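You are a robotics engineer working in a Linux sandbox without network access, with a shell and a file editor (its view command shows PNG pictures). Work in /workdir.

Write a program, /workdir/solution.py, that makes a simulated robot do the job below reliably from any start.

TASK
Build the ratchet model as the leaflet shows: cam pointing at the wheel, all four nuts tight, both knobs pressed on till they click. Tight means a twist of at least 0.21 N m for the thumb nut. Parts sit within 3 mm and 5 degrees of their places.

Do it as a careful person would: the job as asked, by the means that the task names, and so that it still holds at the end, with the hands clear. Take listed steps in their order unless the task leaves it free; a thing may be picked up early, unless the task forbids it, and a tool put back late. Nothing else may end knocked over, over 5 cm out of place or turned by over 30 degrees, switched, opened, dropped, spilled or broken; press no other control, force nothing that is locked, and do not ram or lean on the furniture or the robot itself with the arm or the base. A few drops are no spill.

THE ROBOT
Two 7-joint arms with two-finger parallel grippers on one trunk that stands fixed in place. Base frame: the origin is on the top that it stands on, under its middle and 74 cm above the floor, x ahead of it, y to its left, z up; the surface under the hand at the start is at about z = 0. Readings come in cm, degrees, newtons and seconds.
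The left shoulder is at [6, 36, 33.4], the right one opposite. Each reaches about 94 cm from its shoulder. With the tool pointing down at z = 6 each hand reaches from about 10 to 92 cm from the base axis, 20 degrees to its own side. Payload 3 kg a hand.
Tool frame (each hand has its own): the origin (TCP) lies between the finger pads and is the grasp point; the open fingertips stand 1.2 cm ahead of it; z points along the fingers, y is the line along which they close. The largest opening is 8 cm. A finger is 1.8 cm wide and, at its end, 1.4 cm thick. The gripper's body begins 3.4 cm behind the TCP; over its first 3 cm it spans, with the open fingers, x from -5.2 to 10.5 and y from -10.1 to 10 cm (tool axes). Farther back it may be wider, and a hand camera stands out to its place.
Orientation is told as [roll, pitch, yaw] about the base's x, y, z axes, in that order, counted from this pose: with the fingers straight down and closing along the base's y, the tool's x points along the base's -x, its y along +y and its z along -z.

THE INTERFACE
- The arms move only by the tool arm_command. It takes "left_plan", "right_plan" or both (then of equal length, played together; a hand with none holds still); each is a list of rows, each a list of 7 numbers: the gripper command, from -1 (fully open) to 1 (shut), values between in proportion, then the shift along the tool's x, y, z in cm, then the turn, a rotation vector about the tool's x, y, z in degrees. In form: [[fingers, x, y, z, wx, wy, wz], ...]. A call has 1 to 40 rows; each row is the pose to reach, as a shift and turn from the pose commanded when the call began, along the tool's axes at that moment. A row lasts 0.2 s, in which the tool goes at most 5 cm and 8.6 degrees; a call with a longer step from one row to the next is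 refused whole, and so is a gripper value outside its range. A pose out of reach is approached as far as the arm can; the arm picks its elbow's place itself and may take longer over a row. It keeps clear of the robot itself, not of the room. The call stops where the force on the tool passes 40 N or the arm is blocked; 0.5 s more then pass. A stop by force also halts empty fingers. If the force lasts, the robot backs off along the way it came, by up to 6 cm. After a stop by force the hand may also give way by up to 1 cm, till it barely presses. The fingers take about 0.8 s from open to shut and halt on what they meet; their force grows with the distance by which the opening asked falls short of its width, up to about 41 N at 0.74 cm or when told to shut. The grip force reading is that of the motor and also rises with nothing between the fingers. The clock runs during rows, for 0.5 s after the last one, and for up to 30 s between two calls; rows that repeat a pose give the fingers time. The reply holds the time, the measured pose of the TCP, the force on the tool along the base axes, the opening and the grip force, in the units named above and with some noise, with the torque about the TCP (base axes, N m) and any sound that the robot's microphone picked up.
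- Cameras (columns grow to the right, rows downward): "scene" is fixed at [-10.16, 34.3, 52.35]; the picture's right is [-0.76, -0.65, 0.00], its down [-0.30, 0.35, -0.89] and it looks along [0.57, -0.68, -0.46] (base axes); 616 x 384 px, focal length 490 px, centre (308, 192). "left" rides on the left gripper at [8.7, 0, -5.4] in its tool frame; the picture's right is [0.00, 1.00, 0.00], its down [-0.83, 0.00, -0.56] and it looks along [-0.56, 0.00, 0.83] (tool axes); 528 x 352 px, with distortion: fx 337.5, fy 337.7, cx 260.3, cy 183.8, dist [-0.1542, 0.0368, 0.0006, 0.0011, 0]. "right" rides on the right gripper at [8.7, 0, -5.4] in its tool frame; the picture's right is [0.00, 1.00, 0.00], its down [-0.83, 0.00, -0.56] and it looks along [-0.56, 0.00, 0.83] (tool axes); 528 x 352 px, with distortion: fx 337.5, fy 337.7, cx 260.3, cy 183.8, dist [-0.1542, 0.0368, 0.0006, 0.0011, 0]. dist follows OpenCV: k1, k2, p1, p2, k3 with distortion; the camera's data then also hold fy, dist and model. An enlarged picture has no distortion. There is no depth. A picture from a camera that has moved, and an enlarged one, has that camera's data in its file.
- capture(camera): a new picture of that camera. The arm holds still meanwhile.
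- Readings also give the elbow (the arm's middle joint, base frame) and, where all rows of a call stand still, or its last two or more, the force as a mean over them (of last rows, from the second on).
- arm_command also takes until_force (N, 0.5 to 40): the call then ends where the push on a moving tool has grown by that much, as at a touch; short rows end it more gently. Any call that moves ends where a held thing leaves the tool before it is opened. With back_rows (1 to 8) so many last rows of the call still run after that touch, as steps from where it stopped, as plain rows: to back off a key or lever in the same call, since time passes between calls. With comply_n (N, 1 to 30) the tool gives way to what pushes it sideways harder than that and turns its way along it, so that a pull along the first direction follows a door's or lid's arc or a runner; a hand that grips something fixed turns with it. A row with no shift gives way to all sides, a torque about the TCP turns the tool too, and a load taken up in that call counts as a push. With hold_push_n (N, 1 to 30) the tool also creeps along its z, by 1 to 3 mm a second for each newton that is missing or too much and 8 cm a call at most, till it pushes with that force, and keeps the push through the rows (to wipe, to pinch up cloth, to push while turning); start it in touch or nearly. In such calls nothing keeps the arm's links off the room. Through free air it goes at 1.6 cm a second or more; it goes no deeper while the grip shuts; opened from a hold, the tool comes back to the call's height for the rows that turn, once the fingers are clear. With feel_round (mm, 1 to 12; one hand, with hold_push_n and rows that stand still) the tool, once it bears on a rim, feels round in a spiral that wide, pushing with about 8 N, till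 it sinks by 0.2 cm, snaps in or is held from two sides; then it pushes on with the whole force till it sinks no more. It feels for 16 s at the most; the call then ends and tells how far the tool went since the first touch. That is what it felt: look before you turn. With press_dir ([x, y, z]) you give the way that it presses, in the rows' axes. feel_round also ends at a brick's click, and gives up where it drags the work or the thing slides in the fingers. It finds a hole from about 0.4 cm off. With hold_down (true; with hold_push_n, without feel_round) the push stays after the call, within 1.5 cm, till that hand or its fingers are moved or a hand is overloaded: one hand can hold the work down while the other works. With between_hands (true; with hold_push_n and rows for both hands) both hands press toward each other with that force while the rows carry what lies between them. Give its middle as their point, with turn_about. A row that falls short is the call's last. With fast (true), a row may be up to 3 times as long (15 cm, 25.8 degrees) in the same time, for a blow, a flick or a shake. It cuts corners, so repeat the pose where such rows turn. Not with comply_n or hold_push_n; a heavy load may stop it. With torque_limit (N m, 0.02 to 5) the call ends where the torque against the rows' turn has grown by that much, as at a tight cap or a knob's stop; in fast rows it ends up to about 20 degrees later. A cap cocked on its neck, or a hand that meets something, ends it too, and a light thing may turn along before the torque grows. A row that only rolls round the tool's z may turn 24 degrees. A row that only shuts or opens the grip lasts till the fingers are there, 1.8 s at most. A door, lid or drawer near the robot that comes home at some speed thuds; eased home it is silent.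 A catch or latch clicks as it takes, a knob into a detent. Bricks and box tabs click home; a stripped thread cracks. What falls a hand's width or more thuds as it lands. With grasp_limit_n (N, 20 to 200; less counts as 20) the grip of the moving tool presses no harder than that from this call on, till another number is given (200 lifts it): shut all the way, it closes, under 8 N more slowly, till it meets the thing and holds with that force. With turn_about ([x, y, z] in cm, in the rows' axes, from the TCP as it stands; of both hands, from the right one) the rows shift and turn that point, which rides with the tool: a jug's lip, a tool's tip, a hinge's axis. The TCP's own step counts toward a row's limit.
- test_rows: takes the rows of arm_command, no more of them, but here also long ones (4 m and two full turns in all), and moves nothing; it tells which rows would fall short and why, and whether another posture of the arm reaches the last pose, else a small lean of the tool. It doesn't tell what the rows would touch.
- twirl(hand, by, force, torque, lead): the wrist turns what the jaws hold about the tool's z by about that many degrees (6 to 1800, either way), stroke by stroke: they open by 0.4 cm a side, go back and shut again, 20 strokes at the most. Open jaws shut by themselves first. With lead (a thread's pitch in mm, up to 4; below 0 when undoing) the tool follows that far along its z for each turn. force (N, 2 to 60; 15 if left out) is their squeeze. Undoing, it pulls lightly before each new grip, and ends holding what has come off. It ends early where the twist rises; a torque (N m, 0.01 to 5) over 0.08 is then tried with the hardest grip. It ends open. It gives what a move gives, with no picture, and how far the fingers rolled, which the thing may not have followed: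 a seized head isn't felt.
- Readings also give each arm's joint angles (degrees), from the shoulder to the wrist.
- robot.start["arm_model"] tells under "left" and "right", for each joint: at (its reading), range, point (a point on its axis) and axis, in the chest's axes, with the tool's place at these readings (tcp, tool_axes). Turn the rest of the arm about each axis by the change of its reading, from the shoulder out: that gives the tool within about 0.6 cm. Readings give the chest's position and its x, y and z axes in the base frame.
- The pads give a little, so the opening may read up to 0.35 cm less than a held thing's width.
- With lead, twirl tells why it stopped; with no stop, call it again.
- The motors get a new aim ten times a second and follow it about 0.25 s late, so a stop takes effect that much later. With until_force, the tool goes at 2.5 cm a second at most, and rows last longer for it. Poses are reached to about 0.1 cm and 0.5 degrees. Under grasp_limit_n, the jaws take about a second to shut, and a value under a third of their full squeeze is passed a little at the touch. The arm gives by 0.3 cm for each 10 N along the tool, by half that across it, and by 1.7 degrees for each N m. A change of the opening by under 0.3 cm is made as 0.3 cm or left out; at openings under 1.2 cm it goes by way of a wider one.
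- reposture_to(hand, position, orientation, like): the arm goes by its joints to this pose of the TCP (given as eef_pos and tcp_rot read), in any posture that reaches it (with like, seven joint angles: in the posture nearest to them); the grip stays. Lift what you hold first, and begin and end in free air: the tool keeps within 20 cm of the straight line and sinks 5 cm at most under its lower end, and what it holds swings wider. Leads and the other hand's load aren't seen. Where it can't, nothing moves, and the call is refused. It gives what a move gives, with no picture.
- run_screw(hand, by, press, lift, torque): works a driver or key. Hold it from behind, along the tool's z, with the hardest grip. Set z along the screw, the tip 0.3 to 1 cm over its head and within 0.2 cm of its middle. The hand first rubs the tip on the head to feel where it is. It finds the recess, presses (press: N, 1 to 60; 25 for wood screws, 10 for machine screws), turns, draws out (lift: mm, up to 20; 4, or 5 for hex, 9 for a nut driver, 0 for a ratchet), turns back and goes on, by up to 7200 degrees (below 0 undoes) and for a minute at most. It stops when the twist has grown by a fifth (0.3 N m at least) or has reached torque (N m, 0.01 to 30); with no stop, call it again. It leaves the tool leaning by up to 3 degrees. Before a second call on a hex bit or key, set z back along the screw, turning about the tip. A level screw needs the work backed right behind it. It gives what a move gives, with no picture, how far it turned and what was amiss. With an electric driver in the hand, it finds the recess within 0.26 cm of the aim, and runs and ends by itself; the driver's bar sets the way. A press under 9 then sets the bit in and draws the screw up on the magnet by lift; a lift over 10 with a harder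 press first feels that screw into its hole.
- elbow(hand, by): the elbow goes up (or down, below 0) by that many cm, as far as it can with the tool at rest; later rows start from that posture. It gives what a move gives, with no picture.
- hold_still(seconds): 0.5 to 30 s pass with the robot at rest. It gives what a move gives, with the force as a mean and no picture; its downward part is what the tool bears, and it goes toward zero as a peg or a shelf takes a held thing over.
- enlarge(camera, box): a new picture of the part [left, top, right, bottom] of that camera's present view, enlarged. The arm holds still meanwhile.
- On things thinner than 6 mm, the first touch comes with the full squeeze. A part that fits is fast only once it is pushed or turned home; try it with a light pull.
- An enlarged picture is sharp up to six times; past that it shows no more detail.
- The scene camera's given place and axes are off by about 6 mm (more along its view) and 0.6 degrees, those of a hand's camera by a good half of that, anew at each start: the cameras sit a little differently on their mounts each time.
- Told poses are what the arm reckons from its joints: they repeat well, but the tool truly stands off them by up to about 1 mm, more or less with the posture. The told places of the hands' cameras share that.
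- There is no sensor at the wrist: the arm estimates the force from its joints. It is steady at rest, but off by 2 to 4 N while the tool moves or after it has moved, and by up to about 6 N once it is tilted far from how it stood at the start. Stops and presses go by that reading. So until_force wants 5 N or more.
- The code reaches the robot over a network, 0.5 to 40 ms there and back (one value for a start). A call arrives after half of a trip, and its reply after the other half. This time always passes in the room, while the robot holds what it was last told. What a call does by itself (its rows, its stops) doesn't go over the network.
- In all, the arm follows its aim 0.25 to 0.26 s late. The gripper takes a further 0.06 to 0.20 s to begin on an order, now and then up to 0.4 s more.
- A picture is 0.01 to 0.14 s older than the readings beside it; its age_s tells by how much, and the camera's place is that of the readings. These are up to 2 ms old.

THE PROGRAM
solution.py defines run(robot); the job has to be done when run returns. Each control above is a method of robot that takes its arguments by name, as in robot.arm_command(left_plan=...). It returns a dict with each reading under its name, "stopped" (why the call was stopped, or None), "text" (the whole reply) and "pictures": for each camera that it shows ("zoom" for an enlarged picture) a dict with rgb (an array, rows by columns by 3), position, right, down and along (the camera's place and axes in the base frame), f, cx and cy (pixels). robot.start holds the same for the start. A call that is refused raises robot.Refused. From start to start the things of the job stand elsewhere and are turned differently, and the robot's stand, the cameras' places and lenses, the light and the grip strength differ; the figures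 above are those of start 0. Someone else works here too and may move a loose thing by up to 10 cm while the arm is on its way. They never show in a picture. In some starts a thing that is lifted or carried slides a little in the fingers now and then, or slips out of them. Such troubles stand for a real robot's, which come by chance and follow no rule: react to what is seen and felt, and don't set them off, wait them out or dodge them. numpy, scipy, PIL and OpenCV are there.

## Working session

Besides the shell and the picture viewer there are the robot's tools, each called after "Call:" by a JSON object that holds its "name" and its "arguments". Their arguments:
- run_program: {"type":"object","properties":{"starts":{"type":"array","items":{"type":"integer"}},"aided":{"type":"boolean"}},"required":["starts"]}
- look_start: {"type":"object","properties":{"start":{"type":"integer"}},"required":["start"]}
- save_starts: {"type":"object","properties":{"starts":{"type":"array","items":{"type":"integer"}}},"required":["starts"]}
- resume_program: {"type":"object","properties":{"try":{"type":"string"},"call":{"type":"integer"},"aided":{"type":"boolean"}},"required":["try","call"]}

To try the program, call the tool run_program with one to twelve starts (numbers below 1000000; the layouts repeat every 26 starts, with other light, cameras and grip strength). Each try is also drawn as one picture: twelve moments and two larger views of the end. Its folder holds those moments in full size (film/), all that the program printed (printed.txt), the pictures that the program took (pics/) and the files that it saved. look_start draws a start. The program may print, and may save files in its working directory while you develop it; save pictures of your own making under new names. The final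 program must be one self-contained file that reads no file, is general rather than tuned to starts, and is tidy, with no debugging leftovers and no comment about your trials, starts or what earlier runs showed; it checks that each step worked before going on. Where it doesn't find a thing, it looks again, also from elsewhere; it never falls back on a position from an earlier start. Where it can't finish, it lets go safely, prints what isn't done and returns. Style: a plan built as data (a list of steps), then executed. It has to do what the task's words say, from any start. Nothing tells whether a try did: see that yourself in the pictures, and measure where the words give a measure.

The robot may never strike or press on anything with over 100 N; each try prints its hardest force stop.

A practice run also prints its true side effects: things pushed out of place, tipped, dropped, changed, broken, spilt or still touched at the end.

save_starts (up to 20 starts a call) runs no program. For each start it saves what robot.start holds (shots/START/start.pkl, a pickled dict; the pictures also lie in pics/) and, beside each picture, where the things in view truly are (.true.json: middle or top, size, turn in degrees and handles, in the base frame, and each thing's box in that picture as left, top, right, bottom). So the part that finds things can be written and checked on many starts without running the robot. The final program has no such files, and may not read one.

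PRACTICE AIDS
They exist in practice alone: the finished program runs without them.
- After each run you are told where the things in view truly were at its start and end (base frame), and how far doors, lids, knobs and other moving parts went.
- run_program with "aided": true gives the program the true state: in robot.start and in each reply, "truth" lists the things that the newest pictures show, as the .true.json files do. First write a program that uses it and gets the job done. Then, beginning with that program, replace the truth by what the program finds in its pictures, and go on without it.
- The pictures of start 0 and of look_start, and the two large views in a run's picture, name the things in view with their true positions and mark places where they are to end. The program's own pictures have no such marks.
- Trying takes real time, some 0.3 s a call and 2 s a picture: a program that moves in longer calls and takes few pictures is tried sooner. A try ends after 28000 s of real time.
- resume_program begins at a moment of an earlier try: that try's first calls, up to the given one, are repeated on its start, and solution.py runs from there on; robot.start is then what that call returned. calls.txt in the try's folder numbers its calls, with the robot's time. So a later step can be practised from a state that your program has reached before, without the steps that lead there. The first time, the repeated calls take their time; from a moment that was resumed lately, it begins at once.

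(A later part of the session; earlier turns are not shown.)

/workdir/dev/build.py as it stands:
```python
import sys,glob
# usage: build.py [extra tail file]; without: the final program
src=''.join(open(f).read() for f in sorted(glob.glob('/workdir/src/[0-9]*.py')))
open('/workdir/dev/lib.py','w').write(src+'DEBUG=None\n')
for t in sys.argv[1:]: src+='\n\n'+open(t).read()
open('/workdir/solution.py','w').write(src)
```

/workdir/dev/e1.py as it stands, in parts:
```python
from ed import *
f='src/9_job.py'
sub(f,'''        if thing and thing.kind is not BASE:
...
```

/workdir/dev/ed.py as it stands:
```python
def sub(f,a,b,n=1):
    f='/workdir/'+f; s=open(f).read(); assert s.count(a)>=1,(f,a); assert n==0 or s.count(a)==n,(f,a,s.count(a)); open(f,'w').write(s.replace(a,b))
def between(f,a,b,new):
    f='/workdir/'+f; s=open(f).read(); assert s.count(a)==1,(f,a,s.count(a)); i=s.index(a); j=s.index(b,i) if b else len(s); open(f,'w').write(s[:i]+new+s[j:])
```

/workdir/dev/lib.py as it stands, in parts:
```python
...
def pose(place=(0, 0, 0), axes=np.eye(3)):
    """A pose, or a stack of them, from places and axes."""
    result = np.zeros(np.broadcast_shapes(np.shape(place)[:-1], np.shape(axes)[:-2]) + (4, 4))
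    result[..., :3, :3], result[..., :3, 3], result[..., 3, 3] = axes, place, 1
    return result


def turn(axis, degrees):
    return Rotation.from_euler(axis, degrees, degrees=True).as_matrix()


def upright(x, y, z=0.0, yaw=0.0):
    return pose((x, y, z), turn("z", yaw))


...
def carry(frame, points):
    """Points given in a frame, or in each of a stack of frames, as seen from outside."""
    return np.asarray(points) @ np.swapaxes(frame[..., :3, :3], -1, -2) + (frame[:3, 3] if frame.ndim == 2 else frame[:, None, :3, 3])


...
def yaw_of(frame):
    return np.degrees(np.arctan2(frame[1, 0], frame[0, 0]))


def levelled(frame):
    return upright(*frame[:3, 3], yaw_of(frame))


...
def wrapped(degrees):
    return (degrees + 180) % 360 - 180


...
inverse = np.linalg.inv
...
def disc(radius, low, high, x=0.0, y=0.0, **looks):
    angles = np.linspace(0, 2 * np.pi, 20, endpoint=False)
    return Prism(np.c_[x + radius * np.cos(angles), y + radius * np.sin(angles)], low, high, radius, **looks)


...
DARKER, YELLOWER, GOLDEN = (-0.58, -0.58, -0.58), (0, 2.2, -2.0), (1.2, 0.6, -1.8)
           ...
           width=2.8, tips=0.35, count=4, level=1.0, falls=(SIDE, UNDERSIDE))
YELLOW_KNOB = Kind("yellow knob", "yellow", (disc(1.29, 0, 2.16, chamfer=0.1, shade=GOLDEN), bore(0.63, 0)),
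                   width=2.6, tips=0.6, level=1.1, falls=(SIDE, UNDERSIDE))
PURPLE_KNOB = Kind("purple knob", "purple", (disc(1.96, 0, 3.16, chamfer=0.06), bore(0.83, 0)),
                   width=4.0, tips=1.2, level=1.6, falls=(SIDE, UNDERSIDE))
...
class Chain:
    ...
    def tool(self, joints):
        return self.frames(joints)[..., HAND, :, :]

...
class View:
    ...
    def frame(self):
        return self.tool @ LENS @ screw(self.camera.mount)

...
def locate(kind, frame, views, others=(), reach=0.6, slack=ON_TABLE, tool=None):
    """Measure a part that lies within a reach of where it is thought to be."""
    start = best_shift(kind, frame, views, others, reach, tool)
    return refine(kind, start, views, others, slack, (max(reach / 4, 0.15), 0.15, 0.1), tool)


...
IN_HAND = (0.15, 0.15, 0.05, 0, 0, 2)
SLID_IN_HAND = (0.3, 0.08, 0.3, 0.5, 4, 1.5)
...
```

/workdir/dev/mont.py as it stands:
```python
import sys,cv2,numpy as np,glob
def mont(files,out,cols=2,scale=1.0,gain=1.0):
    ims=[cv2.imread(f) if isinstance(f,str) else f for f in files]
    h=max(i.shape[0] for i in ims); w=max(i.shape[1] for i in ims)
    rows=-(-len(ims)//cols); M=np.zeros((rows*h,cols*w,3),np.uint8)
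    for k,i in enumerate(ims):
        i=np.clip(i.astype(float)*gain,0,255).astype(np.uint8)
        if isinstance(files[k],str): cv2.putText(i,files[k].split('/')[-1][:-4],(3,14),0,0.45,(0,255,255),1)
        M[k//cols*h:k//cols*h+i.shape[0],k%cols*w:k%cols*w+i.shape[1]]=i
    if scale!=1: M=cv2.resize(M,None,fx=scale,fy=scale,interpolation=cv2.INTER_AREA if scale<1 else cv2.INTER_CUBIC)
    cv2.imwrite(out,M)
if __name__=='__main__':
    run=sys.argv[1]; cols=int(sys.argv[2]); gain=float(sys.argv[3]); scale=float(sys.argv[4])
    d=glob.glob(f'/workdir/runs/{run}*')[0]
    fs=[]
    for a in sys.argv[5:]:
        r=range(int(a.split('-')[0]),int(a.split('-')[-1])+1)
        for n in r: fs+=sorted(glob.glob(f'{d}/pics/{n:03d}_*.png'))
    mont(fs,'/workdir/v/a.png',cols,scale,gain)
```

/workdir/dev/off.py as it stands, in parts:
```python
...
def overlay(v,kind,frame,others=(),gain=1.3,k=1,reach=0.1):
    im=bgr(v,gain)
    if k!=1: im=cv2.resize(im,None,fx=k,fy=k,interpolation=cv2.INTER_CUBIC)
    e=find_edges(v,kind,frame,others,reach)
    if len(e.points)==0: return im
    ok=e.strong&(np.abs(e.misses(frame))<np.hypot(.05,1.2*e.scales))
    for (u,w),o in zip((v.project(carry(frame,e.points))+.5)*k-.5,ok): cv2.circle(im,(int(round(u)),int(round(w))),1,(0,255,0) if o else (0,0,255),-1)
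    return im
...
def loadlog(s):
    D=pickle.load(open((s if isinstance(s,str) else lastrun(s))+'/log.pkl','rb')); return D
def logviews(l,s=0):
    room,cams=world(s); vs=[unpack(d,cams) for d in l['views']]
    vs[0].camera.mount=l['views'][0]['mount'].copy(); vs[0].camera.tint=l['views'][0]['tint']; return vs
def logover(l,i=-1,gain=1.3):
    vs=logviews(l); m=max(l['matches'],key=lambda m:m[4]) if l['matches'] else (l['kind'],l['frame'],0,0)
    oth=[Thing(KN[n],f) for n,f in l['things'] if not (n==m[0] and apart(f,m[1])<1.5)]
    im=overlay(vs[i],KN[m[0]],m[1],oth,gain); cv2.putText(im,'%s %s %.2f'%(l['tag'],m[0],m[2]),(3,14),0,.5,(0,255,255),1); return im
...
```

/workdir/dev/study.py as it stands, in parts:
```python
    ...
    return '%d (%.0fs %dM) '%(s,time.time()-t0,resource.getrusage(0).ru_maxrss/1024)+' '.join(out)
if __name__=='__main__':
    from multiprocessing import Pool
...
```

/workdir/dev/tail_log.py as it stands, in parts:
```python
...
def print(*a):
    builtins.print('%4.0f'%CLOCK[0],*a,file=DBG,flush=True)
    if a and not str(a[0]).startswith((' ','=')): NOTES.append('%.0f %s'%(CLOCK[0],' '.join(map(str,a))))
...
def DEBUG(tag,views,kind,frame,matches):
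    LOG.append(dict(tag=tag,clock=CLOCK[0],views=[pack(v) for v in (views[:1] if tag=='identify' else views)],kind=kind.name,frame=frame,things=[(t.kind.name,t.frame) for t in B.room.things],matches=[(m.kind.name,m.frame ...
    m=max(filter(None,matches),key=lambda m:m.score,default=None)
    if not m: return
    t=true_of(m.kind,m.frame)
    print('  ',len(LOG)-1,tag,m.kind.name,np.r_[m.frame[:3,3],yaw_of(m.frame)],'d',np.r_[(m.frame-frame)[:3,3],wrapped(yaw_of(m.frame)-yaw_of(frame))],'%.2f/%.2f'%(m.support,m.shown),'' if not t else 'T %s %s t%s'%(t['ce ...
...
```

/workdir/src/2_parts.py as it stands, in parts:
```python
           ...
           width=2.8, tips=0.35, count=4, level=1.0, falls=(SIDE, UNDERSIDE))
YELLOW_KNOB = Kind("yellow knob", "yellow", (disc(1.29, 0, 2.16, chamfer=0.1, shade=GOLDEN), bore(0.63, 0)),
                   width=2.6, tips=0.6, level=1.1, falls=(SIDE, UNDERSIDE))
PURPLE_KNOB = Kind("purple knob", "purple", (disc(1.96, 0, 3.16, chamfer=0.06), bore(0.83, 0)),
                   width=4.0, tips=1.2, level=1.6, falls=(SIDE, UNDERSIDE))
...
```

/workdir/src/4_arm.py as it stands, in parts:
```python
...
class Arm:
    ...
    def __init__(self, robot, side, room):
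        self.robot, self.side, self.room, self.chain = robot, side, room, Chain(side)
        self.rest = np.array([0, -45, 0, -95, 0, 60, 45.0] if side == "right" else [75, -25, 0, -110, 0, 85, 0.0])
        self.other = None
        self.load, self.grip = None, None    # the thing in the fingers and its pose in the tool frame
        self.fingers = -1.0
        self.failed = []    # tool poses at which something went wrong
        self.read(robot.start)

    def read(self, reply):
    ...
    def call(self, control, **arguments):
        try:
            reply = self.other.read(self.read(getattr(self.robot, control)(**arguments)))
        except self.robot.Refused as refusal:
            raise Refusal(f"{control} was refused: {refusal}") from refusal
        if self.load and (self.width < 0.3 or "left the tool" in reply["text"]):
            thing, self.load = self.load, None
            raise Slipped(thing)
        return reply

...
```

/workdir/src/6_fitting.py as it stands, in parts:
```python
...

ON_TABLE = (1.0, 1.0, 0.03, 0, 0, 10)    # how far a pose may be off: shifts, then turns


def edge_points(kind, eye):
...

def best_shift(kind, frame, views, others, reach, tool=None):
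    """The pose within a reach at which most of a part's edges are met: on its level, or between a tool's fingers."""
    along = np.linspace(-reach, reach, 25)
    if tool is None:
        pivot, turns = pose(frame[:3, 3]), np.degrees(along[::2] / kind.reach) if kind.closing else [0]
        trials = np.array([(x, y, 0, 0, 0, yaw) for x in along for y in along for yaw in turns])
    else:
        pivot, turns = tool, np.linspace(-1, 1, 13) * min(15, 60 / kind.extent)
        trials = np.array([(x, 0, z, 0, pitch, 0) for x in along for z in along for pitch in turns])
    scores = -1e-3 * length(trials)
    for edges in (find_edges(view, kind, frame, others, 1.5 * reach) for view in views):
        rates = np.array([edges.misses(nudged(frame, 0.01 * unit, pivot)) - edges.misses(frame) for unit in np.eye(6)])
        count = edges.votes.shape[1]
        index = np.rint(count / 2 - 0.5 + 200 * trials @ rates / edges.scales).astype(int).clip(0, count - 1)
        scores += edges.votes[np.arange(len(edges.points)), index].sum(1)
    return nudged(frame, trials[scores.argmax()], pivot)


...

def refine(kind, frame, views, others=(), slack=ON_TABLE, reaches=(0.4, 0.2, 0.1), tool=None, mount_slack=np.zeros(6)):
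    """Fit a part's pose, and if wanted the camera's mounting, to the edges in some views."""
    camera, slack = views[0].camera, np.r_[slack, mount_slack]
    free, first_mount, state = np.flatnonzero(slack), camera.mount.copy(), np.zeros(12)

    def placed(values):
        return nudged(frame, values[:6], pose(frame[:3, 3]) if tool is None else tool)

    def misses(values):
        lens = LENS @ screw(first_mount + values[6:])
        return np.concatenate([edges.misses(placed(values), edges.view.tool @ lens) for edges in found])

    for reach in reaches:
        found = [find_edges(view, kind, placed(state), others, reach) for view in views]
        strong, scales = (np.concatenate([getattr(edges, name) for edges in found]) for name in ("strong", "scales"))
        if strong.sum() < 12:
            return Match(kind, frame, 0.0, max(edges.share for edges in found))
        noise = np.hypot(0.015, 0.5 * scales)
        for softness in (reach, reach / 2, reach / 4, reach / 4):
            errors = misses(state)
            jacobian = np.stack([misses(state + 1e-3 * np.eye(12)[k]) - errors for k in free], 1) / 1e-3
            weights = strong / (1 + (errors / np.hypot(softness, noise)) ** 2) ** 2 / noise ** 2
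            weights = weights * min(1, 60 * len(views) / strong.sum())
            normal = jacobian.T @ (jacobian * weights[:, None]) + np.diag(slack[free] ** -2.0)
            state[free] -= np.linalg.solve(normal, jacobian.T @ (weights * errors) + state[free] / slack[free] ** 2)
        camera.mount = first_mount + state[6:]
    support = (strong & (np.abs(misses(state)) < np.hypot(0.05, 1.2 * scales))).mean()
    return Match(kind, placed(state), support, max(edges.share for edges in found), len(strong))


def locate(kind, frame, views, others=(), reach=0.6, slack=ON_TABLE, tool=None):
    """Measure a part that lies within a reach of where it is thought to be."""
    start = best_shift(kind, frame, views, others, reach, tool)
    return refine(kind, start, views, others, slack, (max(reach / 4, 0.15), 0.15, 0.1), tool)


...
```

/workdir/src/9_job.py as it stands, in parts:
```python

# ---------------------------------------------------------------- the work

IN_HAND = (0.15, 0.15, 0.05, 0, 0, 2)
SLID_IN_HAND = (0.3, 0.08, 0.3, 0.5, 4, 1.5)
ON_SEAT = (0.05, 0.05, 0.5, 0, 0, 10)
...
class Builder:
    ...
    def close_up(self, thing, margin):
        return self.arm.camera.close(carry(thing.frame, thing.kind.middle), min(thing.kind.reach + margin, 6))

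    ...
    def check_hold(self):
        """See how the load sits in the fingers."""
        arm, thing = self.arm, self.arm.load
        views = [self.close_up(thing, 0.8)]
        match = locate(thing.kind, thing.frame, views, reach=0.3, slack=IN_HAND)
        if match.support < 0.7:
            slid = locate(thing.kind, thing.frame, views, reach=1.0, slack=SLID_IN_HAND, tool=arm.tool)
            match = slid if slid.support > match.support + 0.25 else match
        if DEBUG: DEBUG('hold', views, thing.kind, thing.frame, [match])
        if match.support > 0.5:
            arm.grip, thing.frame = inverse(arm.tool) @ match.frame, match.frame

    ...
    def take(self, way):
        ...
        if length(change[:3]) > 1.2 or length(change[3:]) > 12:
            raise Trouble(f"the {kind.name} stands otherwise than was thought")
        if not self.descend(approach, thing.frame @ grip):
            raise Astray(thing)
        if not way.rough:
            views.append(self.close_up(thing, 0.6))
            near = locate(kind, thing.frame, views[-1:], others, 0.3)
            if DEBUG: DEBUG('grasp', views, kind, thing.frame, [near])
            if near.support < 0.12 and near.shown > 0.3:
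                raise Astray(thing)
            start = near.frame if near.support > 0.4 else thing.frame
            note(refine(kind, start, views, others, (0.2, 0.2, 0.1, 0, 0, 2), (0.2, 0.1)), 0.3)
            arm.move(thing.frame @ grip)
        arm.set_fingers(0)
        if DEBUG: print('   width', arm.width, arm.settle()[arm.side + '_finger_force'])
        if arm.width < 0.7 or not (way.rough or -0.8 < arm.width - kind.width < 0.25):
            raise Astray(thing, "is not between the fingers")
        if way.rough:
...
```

View /workdir/v/a.png

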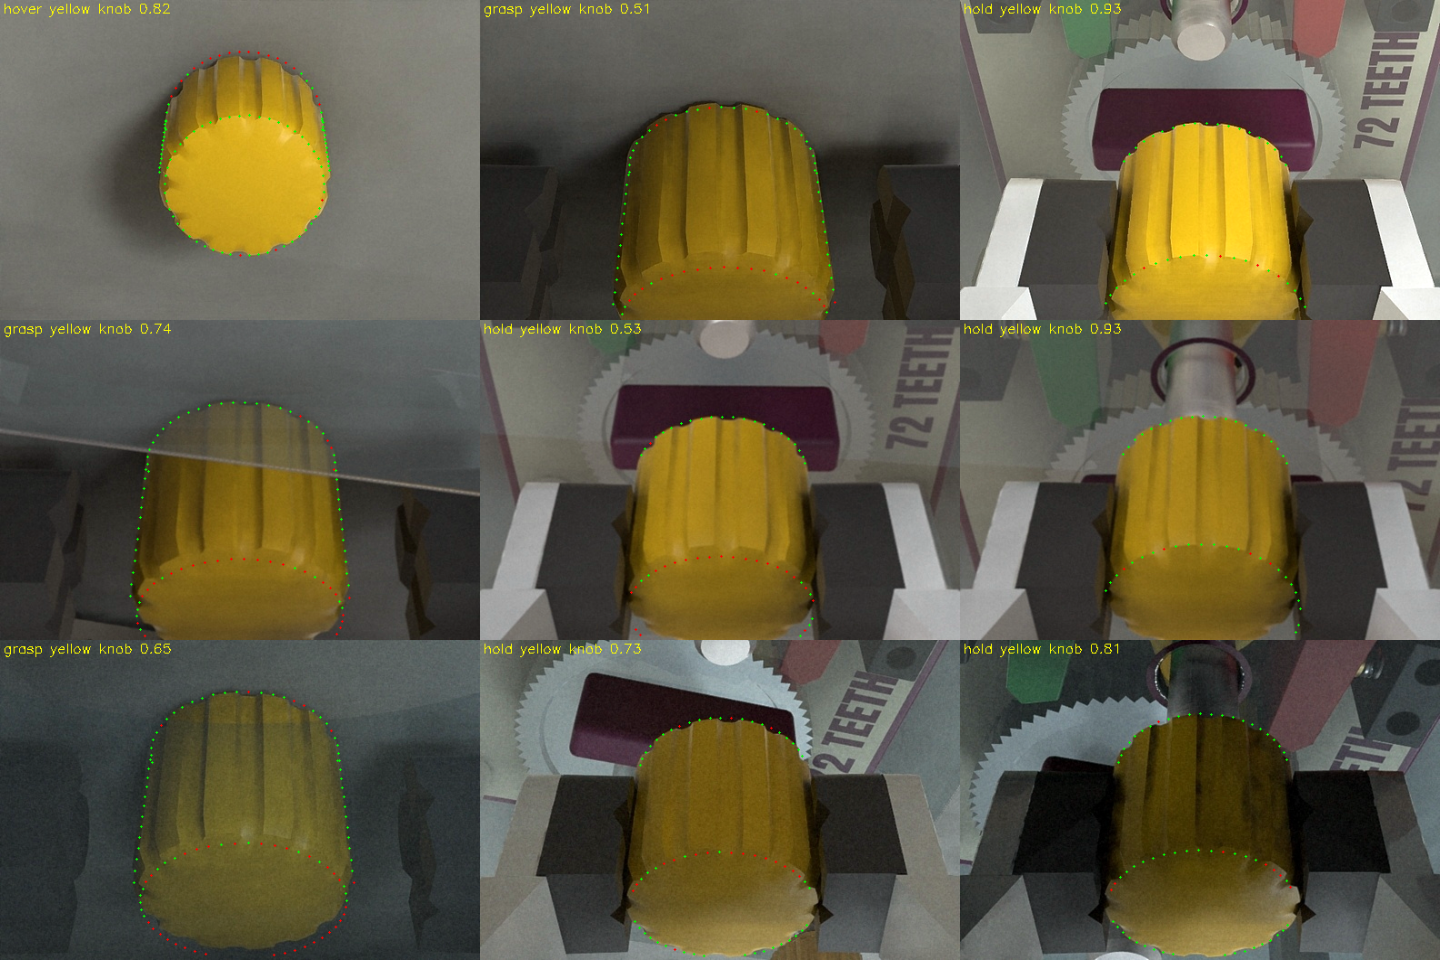

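```bash
cd /workdir/dev && export OMP_NUM_THREADS=1 OPENBLAS_NUM_THREADS=1 && cat > knob.py <<'EOF'
from off import *
import dataclasses
def cases(name):
    out=[]
    for d in sorted(glob.glob('/workdir/runs/06[013]_start*')):
        if not os.path.exists(d+'/log.pkl'): continue
        L=[l for l in loadlog(d)['log'] if l['kind']==name and l['tag'] in('hover','grasp','hold','placed')]
        for a,b,c in zip(L,L[1:],L[2:]):
            if (a['tag'],b['tag'],c['tag'])==('hover','grasp','hold') and abs(a['frame'][2,3])<.2: out.append([(logviews(l),l) for l in (a,b,c)])
    return out
def rate(C,kind):
    R=[]
    for (va,a),(vb,b),(vc,c) in C:
        f=upright(*b['matches'][0][1][:2,3])
        ma=locate(kind,f,va[:1],(),0.3); mb=locate(kind,f,vb[-1:],(),0.3)
        x=vb[-1].tool[:3,0]
        mc=locate(kind,c['frame'],vc,(),0.3,IN_HAND); ms=locate(kind,c['frame'],vc,reach=1.0,slack=SLID_IN_HAND,tool=vc[0].tool)
        R.append([ma.support,mb.support,mc.support,(mb.frame-ma.frame)[:3,3]@x,(ms.frame-c['frame'])[2,3],ms.support-mc.support])
    R=np.array(R); return 'sup %s dx %.3f+-%.3f slid z %.2f+-%.2f gain max %.2f'%(R[:,:3].mean(0),R[:,3].mean(),R[:,3].std(),np.median(R[:,4]),R[:,4].std(),R[:,5].max())
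if __name__=='__main__':
    C=cases('yellow knob'); print(len(C))
    for r,lo,hi,ch in [(1.29,0,2.16,.1),(1.29,0,2.06,0),(1.28,0,2.0,0),(1.28,.05,2.06,0),(1.28,.1,2.06,0),(1.28,.1,2.0,0),(1.27,0,2.1,0),(1.27,.05,2.1,0.02)]:
        print(r,lo,hi,ch,rate(C,dataclasses.replace(YELLOW_KNOB,prisms=(disc(r,lo,hi,chamfer=ch,shade=GOLDEN),))))
    C=cases('purple knob'); print(len(C))
    for r,lo,hi,ch in [(1.96,0,3.16,.06),(1.96,0,3.06,0),(1.96,0,3.0,0),(1.98,.08,3.06,0),(1.96,.08,3.1,0)]:
        print(r,lo,hi,ch,rate(C,dataclasses.replace(PURPLE_KNOB,prisms=(disc(r,lo,hi,chamfer=ch),))))
EOF
python3 knob.py
```

```text
21
1.29 0 2.16 0.1 sup [0.84 0.68 0.68] dx -0.050+-0.095 slid z -0.03+-0.32 gain max 0.33
1.29 0 2.06 0 sup [0.67 0.69 0.82] dx -0.106+-0.079 slid z -0.04+-0.35 gain max 0.25
1.28 0 2.0 0 sup [0.76 0.7  0.76] dx -0.086+-0.040 slid z 0.12+-0.26 gain max 0.22
1.28 0.05 2.06 0 sup [0.73 0.71 0.79] dx -0.070+-0.044 slid z 0.05+-0.25 gain max 0.20
1.28 0.1 2.06 0 sup [0.77 0.73 0.71] dx -0.011+-0.038 slid z 0.02+-0.32 gain max 0.28
1.28 0.1 2.0 0 sup [0.78 0.78 0.69] dx 0.011+-0.061 slid z 0.13+-0.22 gain max 0.21
1.27 0 2.1 0 sup [0.7  0.67 0.84] dx -0.099+-0.091 slid z -0.06+-0.32 gain max 0.15
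1.27 0.05 2.1 0.02 sup [0.7  0.75 0.85] dx -0.010+-0.051 slid z -0.01+-0.28 gain max 0.16
18
1.96 0 3.16 0.06 sup [0.77 0.57 0.6 ] dx -0.059+-0.079 slid z -0.62+-0.17 gain max 0.10
1.96 0 3.06 0 sup [0.71 0.62 0.59] dx -0.047+-0.094 slid z -0.67+-0.18 gain max 0.21
1.96 0 3.0 0 sup [0.72 0.59 0.56] dx -0.029+-0.095 slid z -0.63+-0.20 gain max 0.26
1.98 0.08 3.06 0 sup [0.71 0.65 0.57] dx -0.019+-0.057 slid z -0.75+-0.29 gain max 0.17
1.96 0.08 3.1 0 sup [0.73 0.67 0.6 ] dx -0.010+-0.089 slid z -0.73+-0.21 gain max 0.17
```

```bash
cd /workdir/dev && export OMP_NUM_THREADS=1 OPENBLAS_NUM_THREADS=1 && cat > _a.py <<'EOF'
from knob import *
def job(a):
    name,p,kw=a; K=KN[name]; C=cases(name); rg=np.random.default_rng(0); t=time.time()
    def f(p):
        s=rate(C,dataclasses.replace(K,prisms=(disc(p[0],p[1],p[2],chamfer=p[3],**kw),)))
        v=[float(x) for x in re.findall(r'-?\d+\.\d*',s.replace('+-',' '))]
        return (v[0]+v[1]+2*v[2])/4-abs(v[3])-v[4]-.15*abs(v[5])-.1*v[6],s
    p=np.array(p); best,s=f(p)
    while time.time()-t<400:
        q=p+rg.normal(0,(.015,.04,.04,.03))*(rg.random(4)<.6); q[[1,3]]=q[[1,3]].clip(0); q=q.round(2)
        b,ss=f(q)
        if b>best: best,s,p=b,ss,q
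    return name,p,s
from multiprocessing import Pool
for r in Pool(2).map(job,[('yellow knob',(1.27,.05,2.1,.02),dict(shade=GOLDEN)),('purple knob',(1.96,.08,3.1,0),{})]): print(r)
ims=[]
for s in (4,7,8):
    L=[l for l in loadlog(f'/workdir/runs/063_start{s}')['log'] if l['kind']=='purple knob' and l['tag'] in('hover','grasp','hold')]
    ims.append(np.hstack([cv2.resize(logover(l,gain=1.8),(420,280)) for l in L[-4:-1]]))
cv2.imwrite('/workdir/v/a.png',np.vstack(ims[:2]))
EOF
python3 _a.py
```

```text
('yellow knob', array([1.27, 0.04, 2.08, 0.07]), 'sup [0.91 0.84 0.88] dx 0.001+-0.029 slid z 0.09+-0.26 gain max 0.05')
('purple knob', array([1.97, 0.08, 3.16, 0.07]), 'sup [0.78 0.73 0.61] dx 0.011+-0.030 slid z -0.75+-0.21 gain max 0.14')
```

View /workdir/v/a.png

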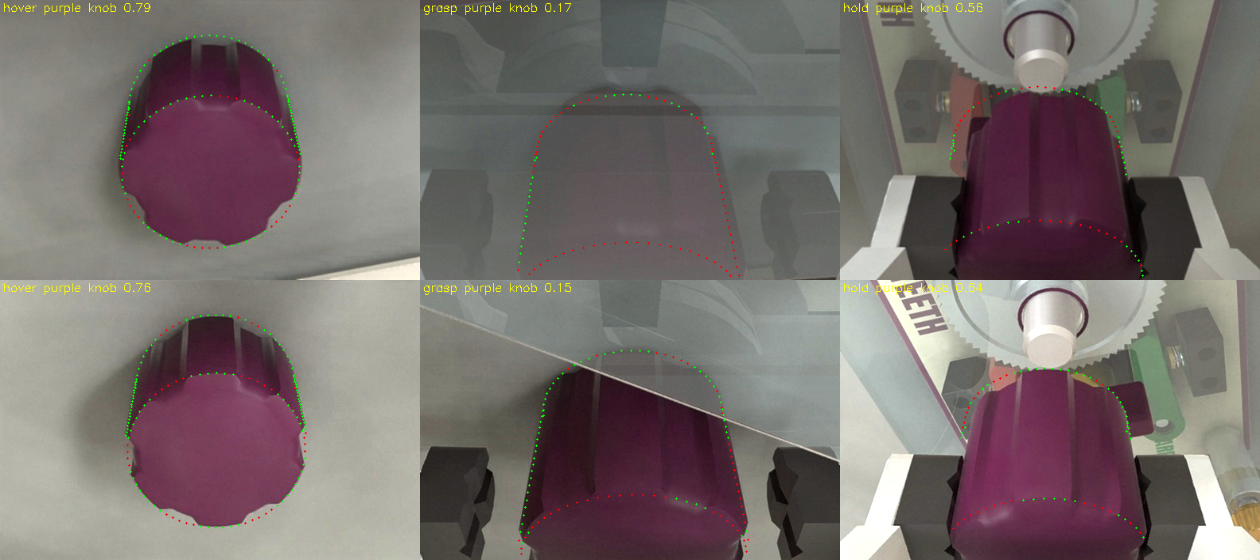

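```bash
cd /workdir/dev && export OMP_NUM_THREADS=1 OPENBLAS_NUM_THREADS=1 && cat > _a.py <<'EOF'
from off import *
import collections
R=collections.defaultdict(list)
for d in sorted(glob.glob('/workdir/runs/06[13]_start*')):
    if not os.path.exists(d+'/log.pkl'): continue
    prev=None
    for l in loadlog(d)['log']:
        if l['tag']=='hold':
            T=l['views'][0]['tool']; m=l['matches'][0]
            if m[2]>.5: R[l['kind']].append(np.r_[(m[1][:3,3]-T[:3,3])@T[:3,1],(m[1]-l['frame'])[:3,3]@np.cross(T[:3,1],(0,0,1)),(m[1]-l['frame'])[2,3],wrapped(yaw_of(m[1])-yaw_of(l['frame'])),m[2],prev!='base'])
        prev=l['tag']
for k,v in R.items():
    v=np.array(v); f=v[v[:,5]>0]
    print('%-13s n%3d y %.3f+-%.3f max %.2f | dx med %.2f p90 %.2f | dz>.15: %s | yaw p90 %.1f max %.0f| sup p10 %.2f'%(k,len(v),np.median(v[:,0]),v[:,0].std(),abs(v[:,0]).max(),np.median(f[:,1]),np.percentile(abs(f[:,1]),90),v[abs(v[:,2])>.15,2].round(1),np.percentile(abs(f[:,3]),90),abs(f[:,3]).max(),np.percentile(v[:,4],10)))
EOF
python3 _a.py
```

```text
bush          n 44 y 0.002+-0.027 max 0.09 | dx med -0.05 p90 0.12 | dz>.15: [] | yaw p90 0.2 max 0| sup p10 0.72
wheel         n 44 y 0.002+-0.020 max 0.04 | dx med -0.04 p90 0.13 | dz>.15: [] | yaw p90 0.1 max 0| sup p10 0.69
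green pawl    n 44 y -0.004+-0.023 max 0.06 | dx med 0.00 p90 0.11 | dz>.15: [] | yaw p90 1.0 max 1| sup p10 0.90
red pawl      n 46 y -0.007+-0.024 max 0.06 | dx med 0.01 p90 0.09 | dz>.15: [] | yaw p90 1.0 max 1| sup p10 0.85
cam           n 50 y -0.004+-0.022 max 0.06 | dx med -0.04 p90 0.09 | dz>.15: [0.2] | yaw p90 3.1 max 7| sup p10 0.85
spring block  n 86 y -0.002+-0.022 max 0.07 | dx med -0.00 p90 0.06 | dz>.15: [-0.2] | yaw p90 0.8 max 1| sup p10 0.90
spacer        n176 y -0.007+-0.021 max 0.05 | dx med -0.02 p90 0.12 | dz>.15: [-0.7] | yaw p90 0.3 max 1| sup p10 0.84
cover         n 44 y -0.004+-0.027 max 0.06 | dx med -0.02 p90 0.12 | dz>.15: [-0.3] | yaw p90 0.7 max 1| sup p10 0.84
thumb nut     n164 y -0.003+-0.027 max 0.08 | dx med 0.02 p90 0.08 | dz>.15: [-0.2] | yaw p90 0.0 max 0| sup p10 0.85
yellow knob   n 42 y -0.004+-0.016 max 0.04 | dx med 0.16 p90 0.28 | dz>.15: [ 0.4 -0.2 -0.2  0.3  0.5  0.5  0.3  0.2  0.2] | yaw p90 0.2 max 0| sup p10 0.61
purple knob   n 32 y -0.011+-0.108 max 0.26 | dx med 0.09 p90 0.21 | dz>.15: [-0.6] | yaw p90 0.1 max 0| sup p10 0.53
```

```bash
cd /workdir/dev && export OMP_NUM_THREADS=1 OPENBLAS_NUM_THREADS=1 && cat > _a.py <<'EOF'
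from ed import *
sub('src/6_fitting.py','''ON_TABLE = (1.0, 1.0, 0.03, 0, 0, 10)    # how far a pose may be off: shifts, then turns
''','''ON_TABLE = (1.0, 1.0, 0.03, 0, 0, 10)    # how far a pose may be off: shifts, then turns
LEVEL = (1, 1, 0, 0, 0, 1)               # which of these are searched through
''')
between('src/6_fitting.py','''def best_shift(''','''    scores = -1e-3''','''def best_shift(kind, frame, views, others, reach, searched=LEVEL, axes=np.eye(3)):
    """The pose within a reach, along and about some axes, at which most of a part's edges are met."""
    pivot, along = pose(frame[:3, 3], axes), np.linspace(-reach, reach, 25)
    turns = np.degrees(along[::2] / kind.reach) if kind.closing else [0]
    ranges = [along] * 3 + [np.linspace(-1, 1, 13) * min(15, 60 / kind.extent)] * 2 + [turns]
    trials = np.array(list(itertools.product(*(values if wanted else [0] for values, wanted in zip(ranges, searched)))))
''')
sub('src/6_fitting.py','''reaches=(0.4, 0.2, 0.1), tool=None, mount_slack''','''reaches=(0.4, 0.2, 0.1), axes=np.eye(3), mount_slack''')
sub('src/6_fitting.py','''pose(frame[:3, 3]) if tool is None else tool)''','''pose(frame[:3, 3], axes))''')
between('src/6_fitting.py','''def locate(''','''# ----------''','''def locate(kind, frame, views, others=(), reach=0.6, slack=ON_TABLE, searched=LEVEL, axes=np.eye(3)):
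    """Measure a part that lies within a reach of where it is thought to be."""
    start = best_shift(kind, frame, views, others, reach, searched, axes)
    return refine(kind, start, views, others, slack, (max(reach / 4, 0.15), 0.15, 0.1), axes)


''')
sub('src/9_job.py','''IN_HAND = (0.15, 0.15, 0.05, 0, 0, 2)
SLID_IN_HAND = (0.3, 0.08, 0.3, 0.5, 4, 1.5)''','''IN_HAND = (0.15, 0.02, 0.05, 0, 0, 2)    # with y along the closing line and z up
SLID_IN_HAND = (0.3, 0.02, 0.3, 0.5, 4, 1.5)''')
between('src/9_job.py','''        views = [self.close_up(thing, 0.8)]''','''        if DEBUG: DEBUG('hold\'''','''        views, axes = [self.close_up(thing, 0.8)], levelled(arm.tool @ upright(0, 0, 0, 90))[:3, :3] @ turn("z", 90)
        match = locate(thing.kind, thing.frame, views, (), 0.3, IN_HAND, (1, 0, 0, 0, 0, 1), axes)
        if match.support < 0.7:
            slid = locate(thing.kind, thing.frame, views, (), 1.0, SLID_IN_HAND, (1, 0, 1, 0, 1, 0), axes)
            match = slid if slid.support > match.support + 0.25 else match
''')
sub('src/9_job.py','''        if way.rough:
            thing.frame = pose(arm.tool[:3, 1] * ((arm.tool[:3, 3] - thing.centre) @ arm.tool[:3, 1])) @ thing.frame
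''','''        pinched = thing.centre if way.rough else thing.frame[:3, 3]
        thing.frame = pose(arm.tool[:3, 1] * ((arm.tool[:3, 3] - pinched) @ arm.tool[:3, 1])) @ thing.frame
''')
sub('src/2_parts.py','disc(1.29, 0, 2.16, chamfer=0.1, shade=GOLDEN)','disc(1.27, 0.04, 2.08, chamfer=0.07, shade=GOLDEN)')
sub('src/2_parts.py','disc(1.96, 0, 3.16, chamfer=0.06)','disc(1.97, 0.08, 3.16, chamfer=0.07)')
sub('dev/knob.py',"""        mc=locate(kind,c['frame'],vc,(),0.3,IN_HAND); ms=locate(kind,c['frame'],vc,reach=1.0,slack=SLID_IN_HAND,tool=vc[0].tool)
""","""        T=vc[0].tool; ax=levelled(T@upright(0,0,0,90))[:3,:3]@turn('z',90); F=pose(T[:3,1]*((T[:3,3]-c['frame'][:3,3])@T[:3,1]))@c['frame']
        mc=locate(kind,F,vc,(),0.3,IN_HAND,(1,0,0,0,0,1),ax); ms=locate(kind,F,vc,(),1.0,SLID_IN_HAND,(1,0,1,0,1,0),ax)
        shift=(pose(mb.frame[:3,3]-f[:3,3]))[:3,3]@x; hx=(mc.frame-F)[:3,3]@T[:3,0]-shift
""")
sub('dev/knob.py',"ms.support-mc.support])","ms.support-mc.support,hx])")
sub('dev/knob.py',"gain max %.2f'%(","gain max %.2f hx %.2f+-%.2f'%(")
sub('dev/knob.py',"R[:,5].max())","R[:,5].max(),R[:,6].mean(),R[:,6].std())")
EOF
python3 _a.py; python3 build.py tail_log.py; cat > _a.py <<'EOF'
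from knob import *
print(rate(cases('yellow knob'),YELLOW_KNOB)); C=cases('purple knob')
for r,lo,hi,ch,sh in [(1.97,.08,3.16,.07,(0,0,0)),(1.97,.08,3.16,.07,(1,-1.6,.4)),(1.97,.04,3.16,.07,(1,-1.6,.4)),(1.97,.08,3.1,.07,(1,-1.6,.4)),(1.94,.08,3.08,.07,(1,-1.6,.4)),(1.94,.04,3.08,.04,(1.5,-2.4,.6)),(1.97,.12,3.08,.04,(1.5,-2.4,.6))]:
    print(r,lo,hi,ch,sh,rate(C,dataclasses.replace(PURPLE_KNOB,prisms=(disc(r,lo,hi,chamfer=ch,shade=sh),))))
EOF
python3 _a.py
```

```text
sup [0.91 0.84 0.88] dx 0.001+-0.029 slid z 0.09+-0.17 gain max 0.04 hx -0.02+-0.08
1.97 0.08 3.16 0.07 (0, 0, 0) sup [0.78 0.73 0.55] dx 0.011+-0.030 slid z -0.71+-0.21 gain max 0.23 hx -0.27+-0.12
1.97 0.08 3.16 0.07 (1, -1.6, 0.4) sup [0.72 0.62 0.46] dx 0.011+-0.054 slid z -0.81+-0.22 gain max 0.26 hx -0.29+-0.11
1.97 0.04 3.16 0.07 (1, -1.6, 0.4) sup [0.71 0.56 0.46] dx -0.016+-0.068 slid z -0.73+-0.22 gain max 0.29 hx -0.29+-0.11
1.97 0.08 3.1 0.07 (1, -1.6, 0.4) sup [0.72 0.63 0.46] dx 0.043+-0.035 slid z -0.73+-0.24 gain max 0.18 hx -0.25+-0.13
1.94 0.08 3.08 0.07 (1, -1.6, 0.4) sup [0.55 0.55 0.49] dx 0.052+-0.091 slid z -0.69+-0.21 gain max 0.20 hx -0.26+-0.15
1.94 0.04 3.08 0.04 (1.5, -2.4, 0.6) sup [0.64 0.52 0.51] dx -0.010+-0.086 slid z -0.61+-0.22 gain max 0.27 hx -0.21+-0.14
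1.97 0.12 3.08 0.04 (1.5, -2.4, 0.6) sup [0.67 0.64 0.47] dx 0.037+-0.043 slid z -0.85+-0.20 gain max 0.26 hx -0.27+-0.13
```

```bash
cd /workdir/dev && export OMP_NUM_THREADS=1 OPENBLAS_NUM_THREADS=1 && cat > _a.py <<'EOF'
from knob import *
C=cases('purple knob'); ims=[]; K=PURPLE_KNOB
for (va,a),(vb,b),(vc,c) in [C[1],C[6],C[9]]:
    f=upright(*b['matches'][0][1][:2,3]); ma=locate(K,f,va[:1],(),0.3)
    T=vc[0].tool; F=pose(T[:3,1]*((T[:3,3]-c['frame'][:3,3])@T[:3,1]))@c['frame']
    ims.append(np.vstack([overlay(vb[-1],K,ma.frame,gain=1.8),overlay(vc[0],K,F,gain=1.8)]))
    print(carry(inverse(vb[-1].tool),ma.frame[:3,3]),carry(inverse(vb[-1].tool),f[:3,3]),carry(inverse(T),F[:3,3]),vc[0].opening)
cv2.imwrite('/workdir/v/a.png',np.hstack(ims))
EOF
python3 _a.py
```

```text
[-0.   -0.02  2.41] [-0.03 -0.03  2.4 ] [-0.01  0.    2.46] 3.55
[ 0.   -0.02  2.4 ] [-0.08 -0.02  2.39] [0.03 0.   2.39] 3.55
[0.01 0.02 2.39] [-0.06  0.04  2.39] [ 0.05 -0.    2.35] 3.6
```

View /workdir/v/a.png

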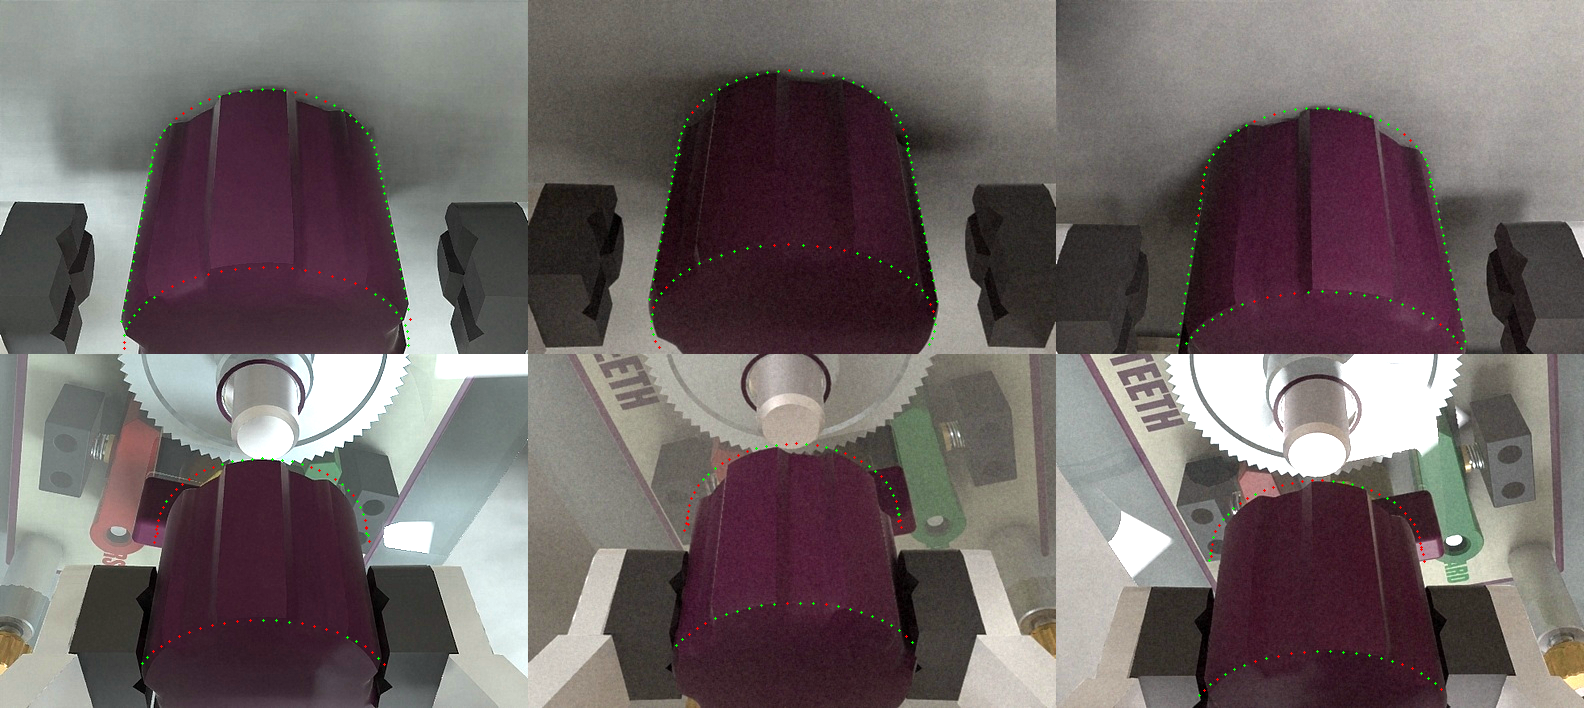

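```bash
cd /workdir/dev && export OMP_NUM_THREADS=1 OPENBLAS_NUM_THREADS=1 && cat > _a.py <<'EOF'
from ed import *
sub('src/9_job.py','''match = slid if slid.support > match.support + 0.25 else match''','''match = slid if slid.support > match.support + 0.3 else match''')
sub('src/9_job.py','''        if match.support > 0.5:
            arm.grip''','''        if match.support > 0.7:
            arm.grip''')
sub('src/9_job.py','''            if near.support < 0.12 and near.shown > 0.3:
''','''            if near.support < 0.3 and locate(kind, thing.frame, views[-1:], others, 1.5).support > 0.6:
''')
sub('src/4_arm.py','''        self.failed = []    # tool poses at which something went wrong
''','''        self.failed = []    # tool poses at which something went wrong
        self.clicks = 0     # how many have been heard during its moves
''')
sub('src/4_arm.py','''        if self.load and (self.width < 0.3''','''        self.clicks += any(word in reply["text"].partition("heard")[2] for word in ("snap", "click"))
        if self.load and (self.width < 0.3''')
EOF
python3 _a.py; cd ../runs; grep -h "SOUND" 06[13]_*/dbg.txt | cut -c6- | sort | uniq -c; grep -h -B1 "SOUND : c" 063_*/dbg.txt | head -5; grep -h "heard" 063_start17/calls.txt | head -3
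for s in 6 12 20 15; do grep -B3 -A2 "is not where it was" 063_start$s/dbg.txt | cut -c1-160; echo; done; grep -B4 -A3 "not between" 063_start22/dbg.txt | cut -c1-160; grep -B3 -A3 "otherwise" 063_start17/dbg.txt | cut -c1-160
```

```text
     74    SOUND : snap
      8    SOUND : thud
 906    175 hover thumb nut [ 28.65 -46.34  -0.   -11.9 ] d [ -0.15  -0.01  -0.   -11.81] 0.98/1.00 T [28.6, -46.3, 0.8] -105.0 t0
 910    STOP stopped in row 4 (right hand): the force on the tool passed its limit at 40 N (the readings are from after the
 910    STOP stopped in row 4 (right hand): the force on the tool passed its limit at 40 N (the readings are from after the
 911 put the thumb nut on stud 2: the thumb nut is not where it was
 920    176 identify thumb nut [ 28.69 -46.37  -0.    -0.5 ] d [ 0.03  0.06 -0.   -0.5 ] 0.97/0.93 T [28.6, -46.3, 0.8] -105.0 t0
 920   take thumb nut right lean 0 lift [ 0.   0.  10.5] cost 33/51 

 958   take thumb nut right lean 0 lift [ 0.   0.  10.5] cost 28/41 
 965    169 hover thumb nut [ 27.36 -53.82  -0.     9.76] d [  0.09  -0.01  -0.   -12.59] 0.97/1.00 T [27.3, -53.8, 0.8] -113.0 t0
 970    170 grasp thumb nut [ 27.16 -53.97  -0.    22.35] d [-0.2  -0.15  0.    0.  ] 0.00/1.00 T [29.9, -46.5, 0.8] -103.0 t0
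 970 put the thumb nut on stud 2: the thumb nut is not where it was
 978    171 identify thumb nut [ 29.87 -46.49   0.     0.19] d [-0.12 -0.    0.    0.19] 0.92/0.92 T [29.9, -46.5, 0.8] -103.0 t0
 978   take thumb nut right lean 0 lift [ 0.   0.  10.5] cost 25/48 

 186   take thumb nut right lean 0 lift [ 0.   0.  10.5] cost 11/7 
 193    85 hover thumb nut [ 38.32 -46.39  -0.   -12.51] d [ -0.1   -0.11  -0.   -12.86] 0.93/1.00 T [38.4, -46.4, 0.8] -158.0 t0
 198    86 grasp thumb nut [ 38.6  -46.39  -0.     0.35] d [0.27 0.   0.   0.  ] 0.00/0.96 T [47.0, -42.8, 0.8] -157.0 t0
 198 make room for the works: the thumb nut is not where it was
 204    87 identify thumb nut [ 46.83 -42.71  -0.     2.19] d [-0.14  0.11 -0.    2.19] 0.97/1.00 T [47.0, -42.8, 0.8] -157.0 t0
 204   take spring block right lean 0 lift [ 0.   0.  10.5] cost 13/20 
--
 830 == step 16 put the thumb nut on stud 1
 830   take thumb nut right lean 0 lift [ 0.   0.  10.5] cost 29/43 
 836    204 hover thumb nut [ 46.83 -42.71  -0.    -8.89] d [ -0.    -0.    -0.   -11.07] 0.97/1.00 T [47.0, -42.8, 0.8] -157.0 t0
 841 put the thumb nut on stud 1: the thumb nut is not where it was
 861    205 inspect thumb nut [ 46.84 -42.74  -0.02 -14.  ] d [ -0.08  -0.03  -2.02 -14.  ] 0.91/1.00 T [47.0, -42.8, 0.8] -157.0 t0
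 861   take thumb nut right lean 0 lift [ 0.   0.  10.5] cost 38/44 

 251 == step 5 put the red pawl on its pin
 251   take red pawl right lean 56 lift [ 2.67 -1.36 10.5 ] cost 92/38 ROUGH
 272    58 hover red pawl [ 15.97 -25.22   0.01 131.22] d [0.05 0.13 0.01 0.05] 0.87/0.85 T [17.5, -26.9, 1.1] 132.0 t0
 278 put the red pawl on its pin: the red pawl is not where it was
 284    59 identify red pawl [ 15.98 -25.23   0.01 131.16] d [ 0.19  0.3   0.01 -8.84] 0.96/0.73 T [17.5, -26.9, 1.1] 132.0 t0
 284    60 identify spacer [  5.76 -28.03  -0.     5.71] d [-0.04 -0.3  -0.    5.71] 0.46/1.00 T [25.3, -28.5, 1.9] -144.0 t0

 484   take cover right lean 0 lift [ 0.   0.  10.5] cost 18/21 
 489    137 hover cover [ 43.59  14.2   -0.   -89.98] d [-0.18  0.15 -0.    0.03] 0.78/1.00 T [43.8, 14.2, 1.2] -90.0 t0
 494    138 grasp cover [ 43.52  14.01   0.   -89.9 ] d [-0.07 -0.19  0.    0.08] 0.21/0.40 T [38.5, 15.3, 1.2] -90.0 t0
 497    width 0.0 27.3
 497 put the cover on the spacers: the cover is not between the fingers
 504    139 identify cover [ 38.42  15.44   0.01 -90.52] d [   0.16   -0.03    0.01 -170.52] 0.89/0.76 T [38.5, 15.3, 1.2] -90.0 t0
 504   take cover right lean 0 lift [ 0.   0.  10.5] cost 19/22 
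 511    143 hover cover [ 38.26  15.38   0.02 -90.64] d [-0.15 -0.06  0.01 -0.12] 0.83/1.00 T [38.5, 15.3, 1.2] -90.0 t0
 321    placed [-0.04  0.01 -0.05  0.03]
 321   take cam right lean 0 lift [ 0.   0.  10.5] cost 22/64 
 331    97 hover cam [ 20.18  -5.31   0.   -82.7 ] d [ -0.     0.01   0.   177.22] 0.95/1.00 T [20.1, -4.8, 2.9] -83.0 t0
 331 put the cam between the pawls, pointing at the wheel: the cam stands otherwise than was thought
 336    98 findbase base [ 32.56 -41.9    0.05 -89.83] d [ 0.01  0.03  0.06 -0.05] 1.00/0.30 T [32.5, -42.0, 3.7] -90.0 t0
 336    99 base base [ 32.56 -41.9   -0.05 -89.82] d [ 0.    0.   -0.1   0.01] 1.00/1.00 T [32.5, -42.0, 3.7] -90.0 t0
 336    100 placed green pawl [ 35.55 -46.68   1.75 -89.32] d [-0.03  0.01  0.2   0.5 ] 0.97/0.75 T [35.5, -44.6, 2.7] -90.0 t0
```

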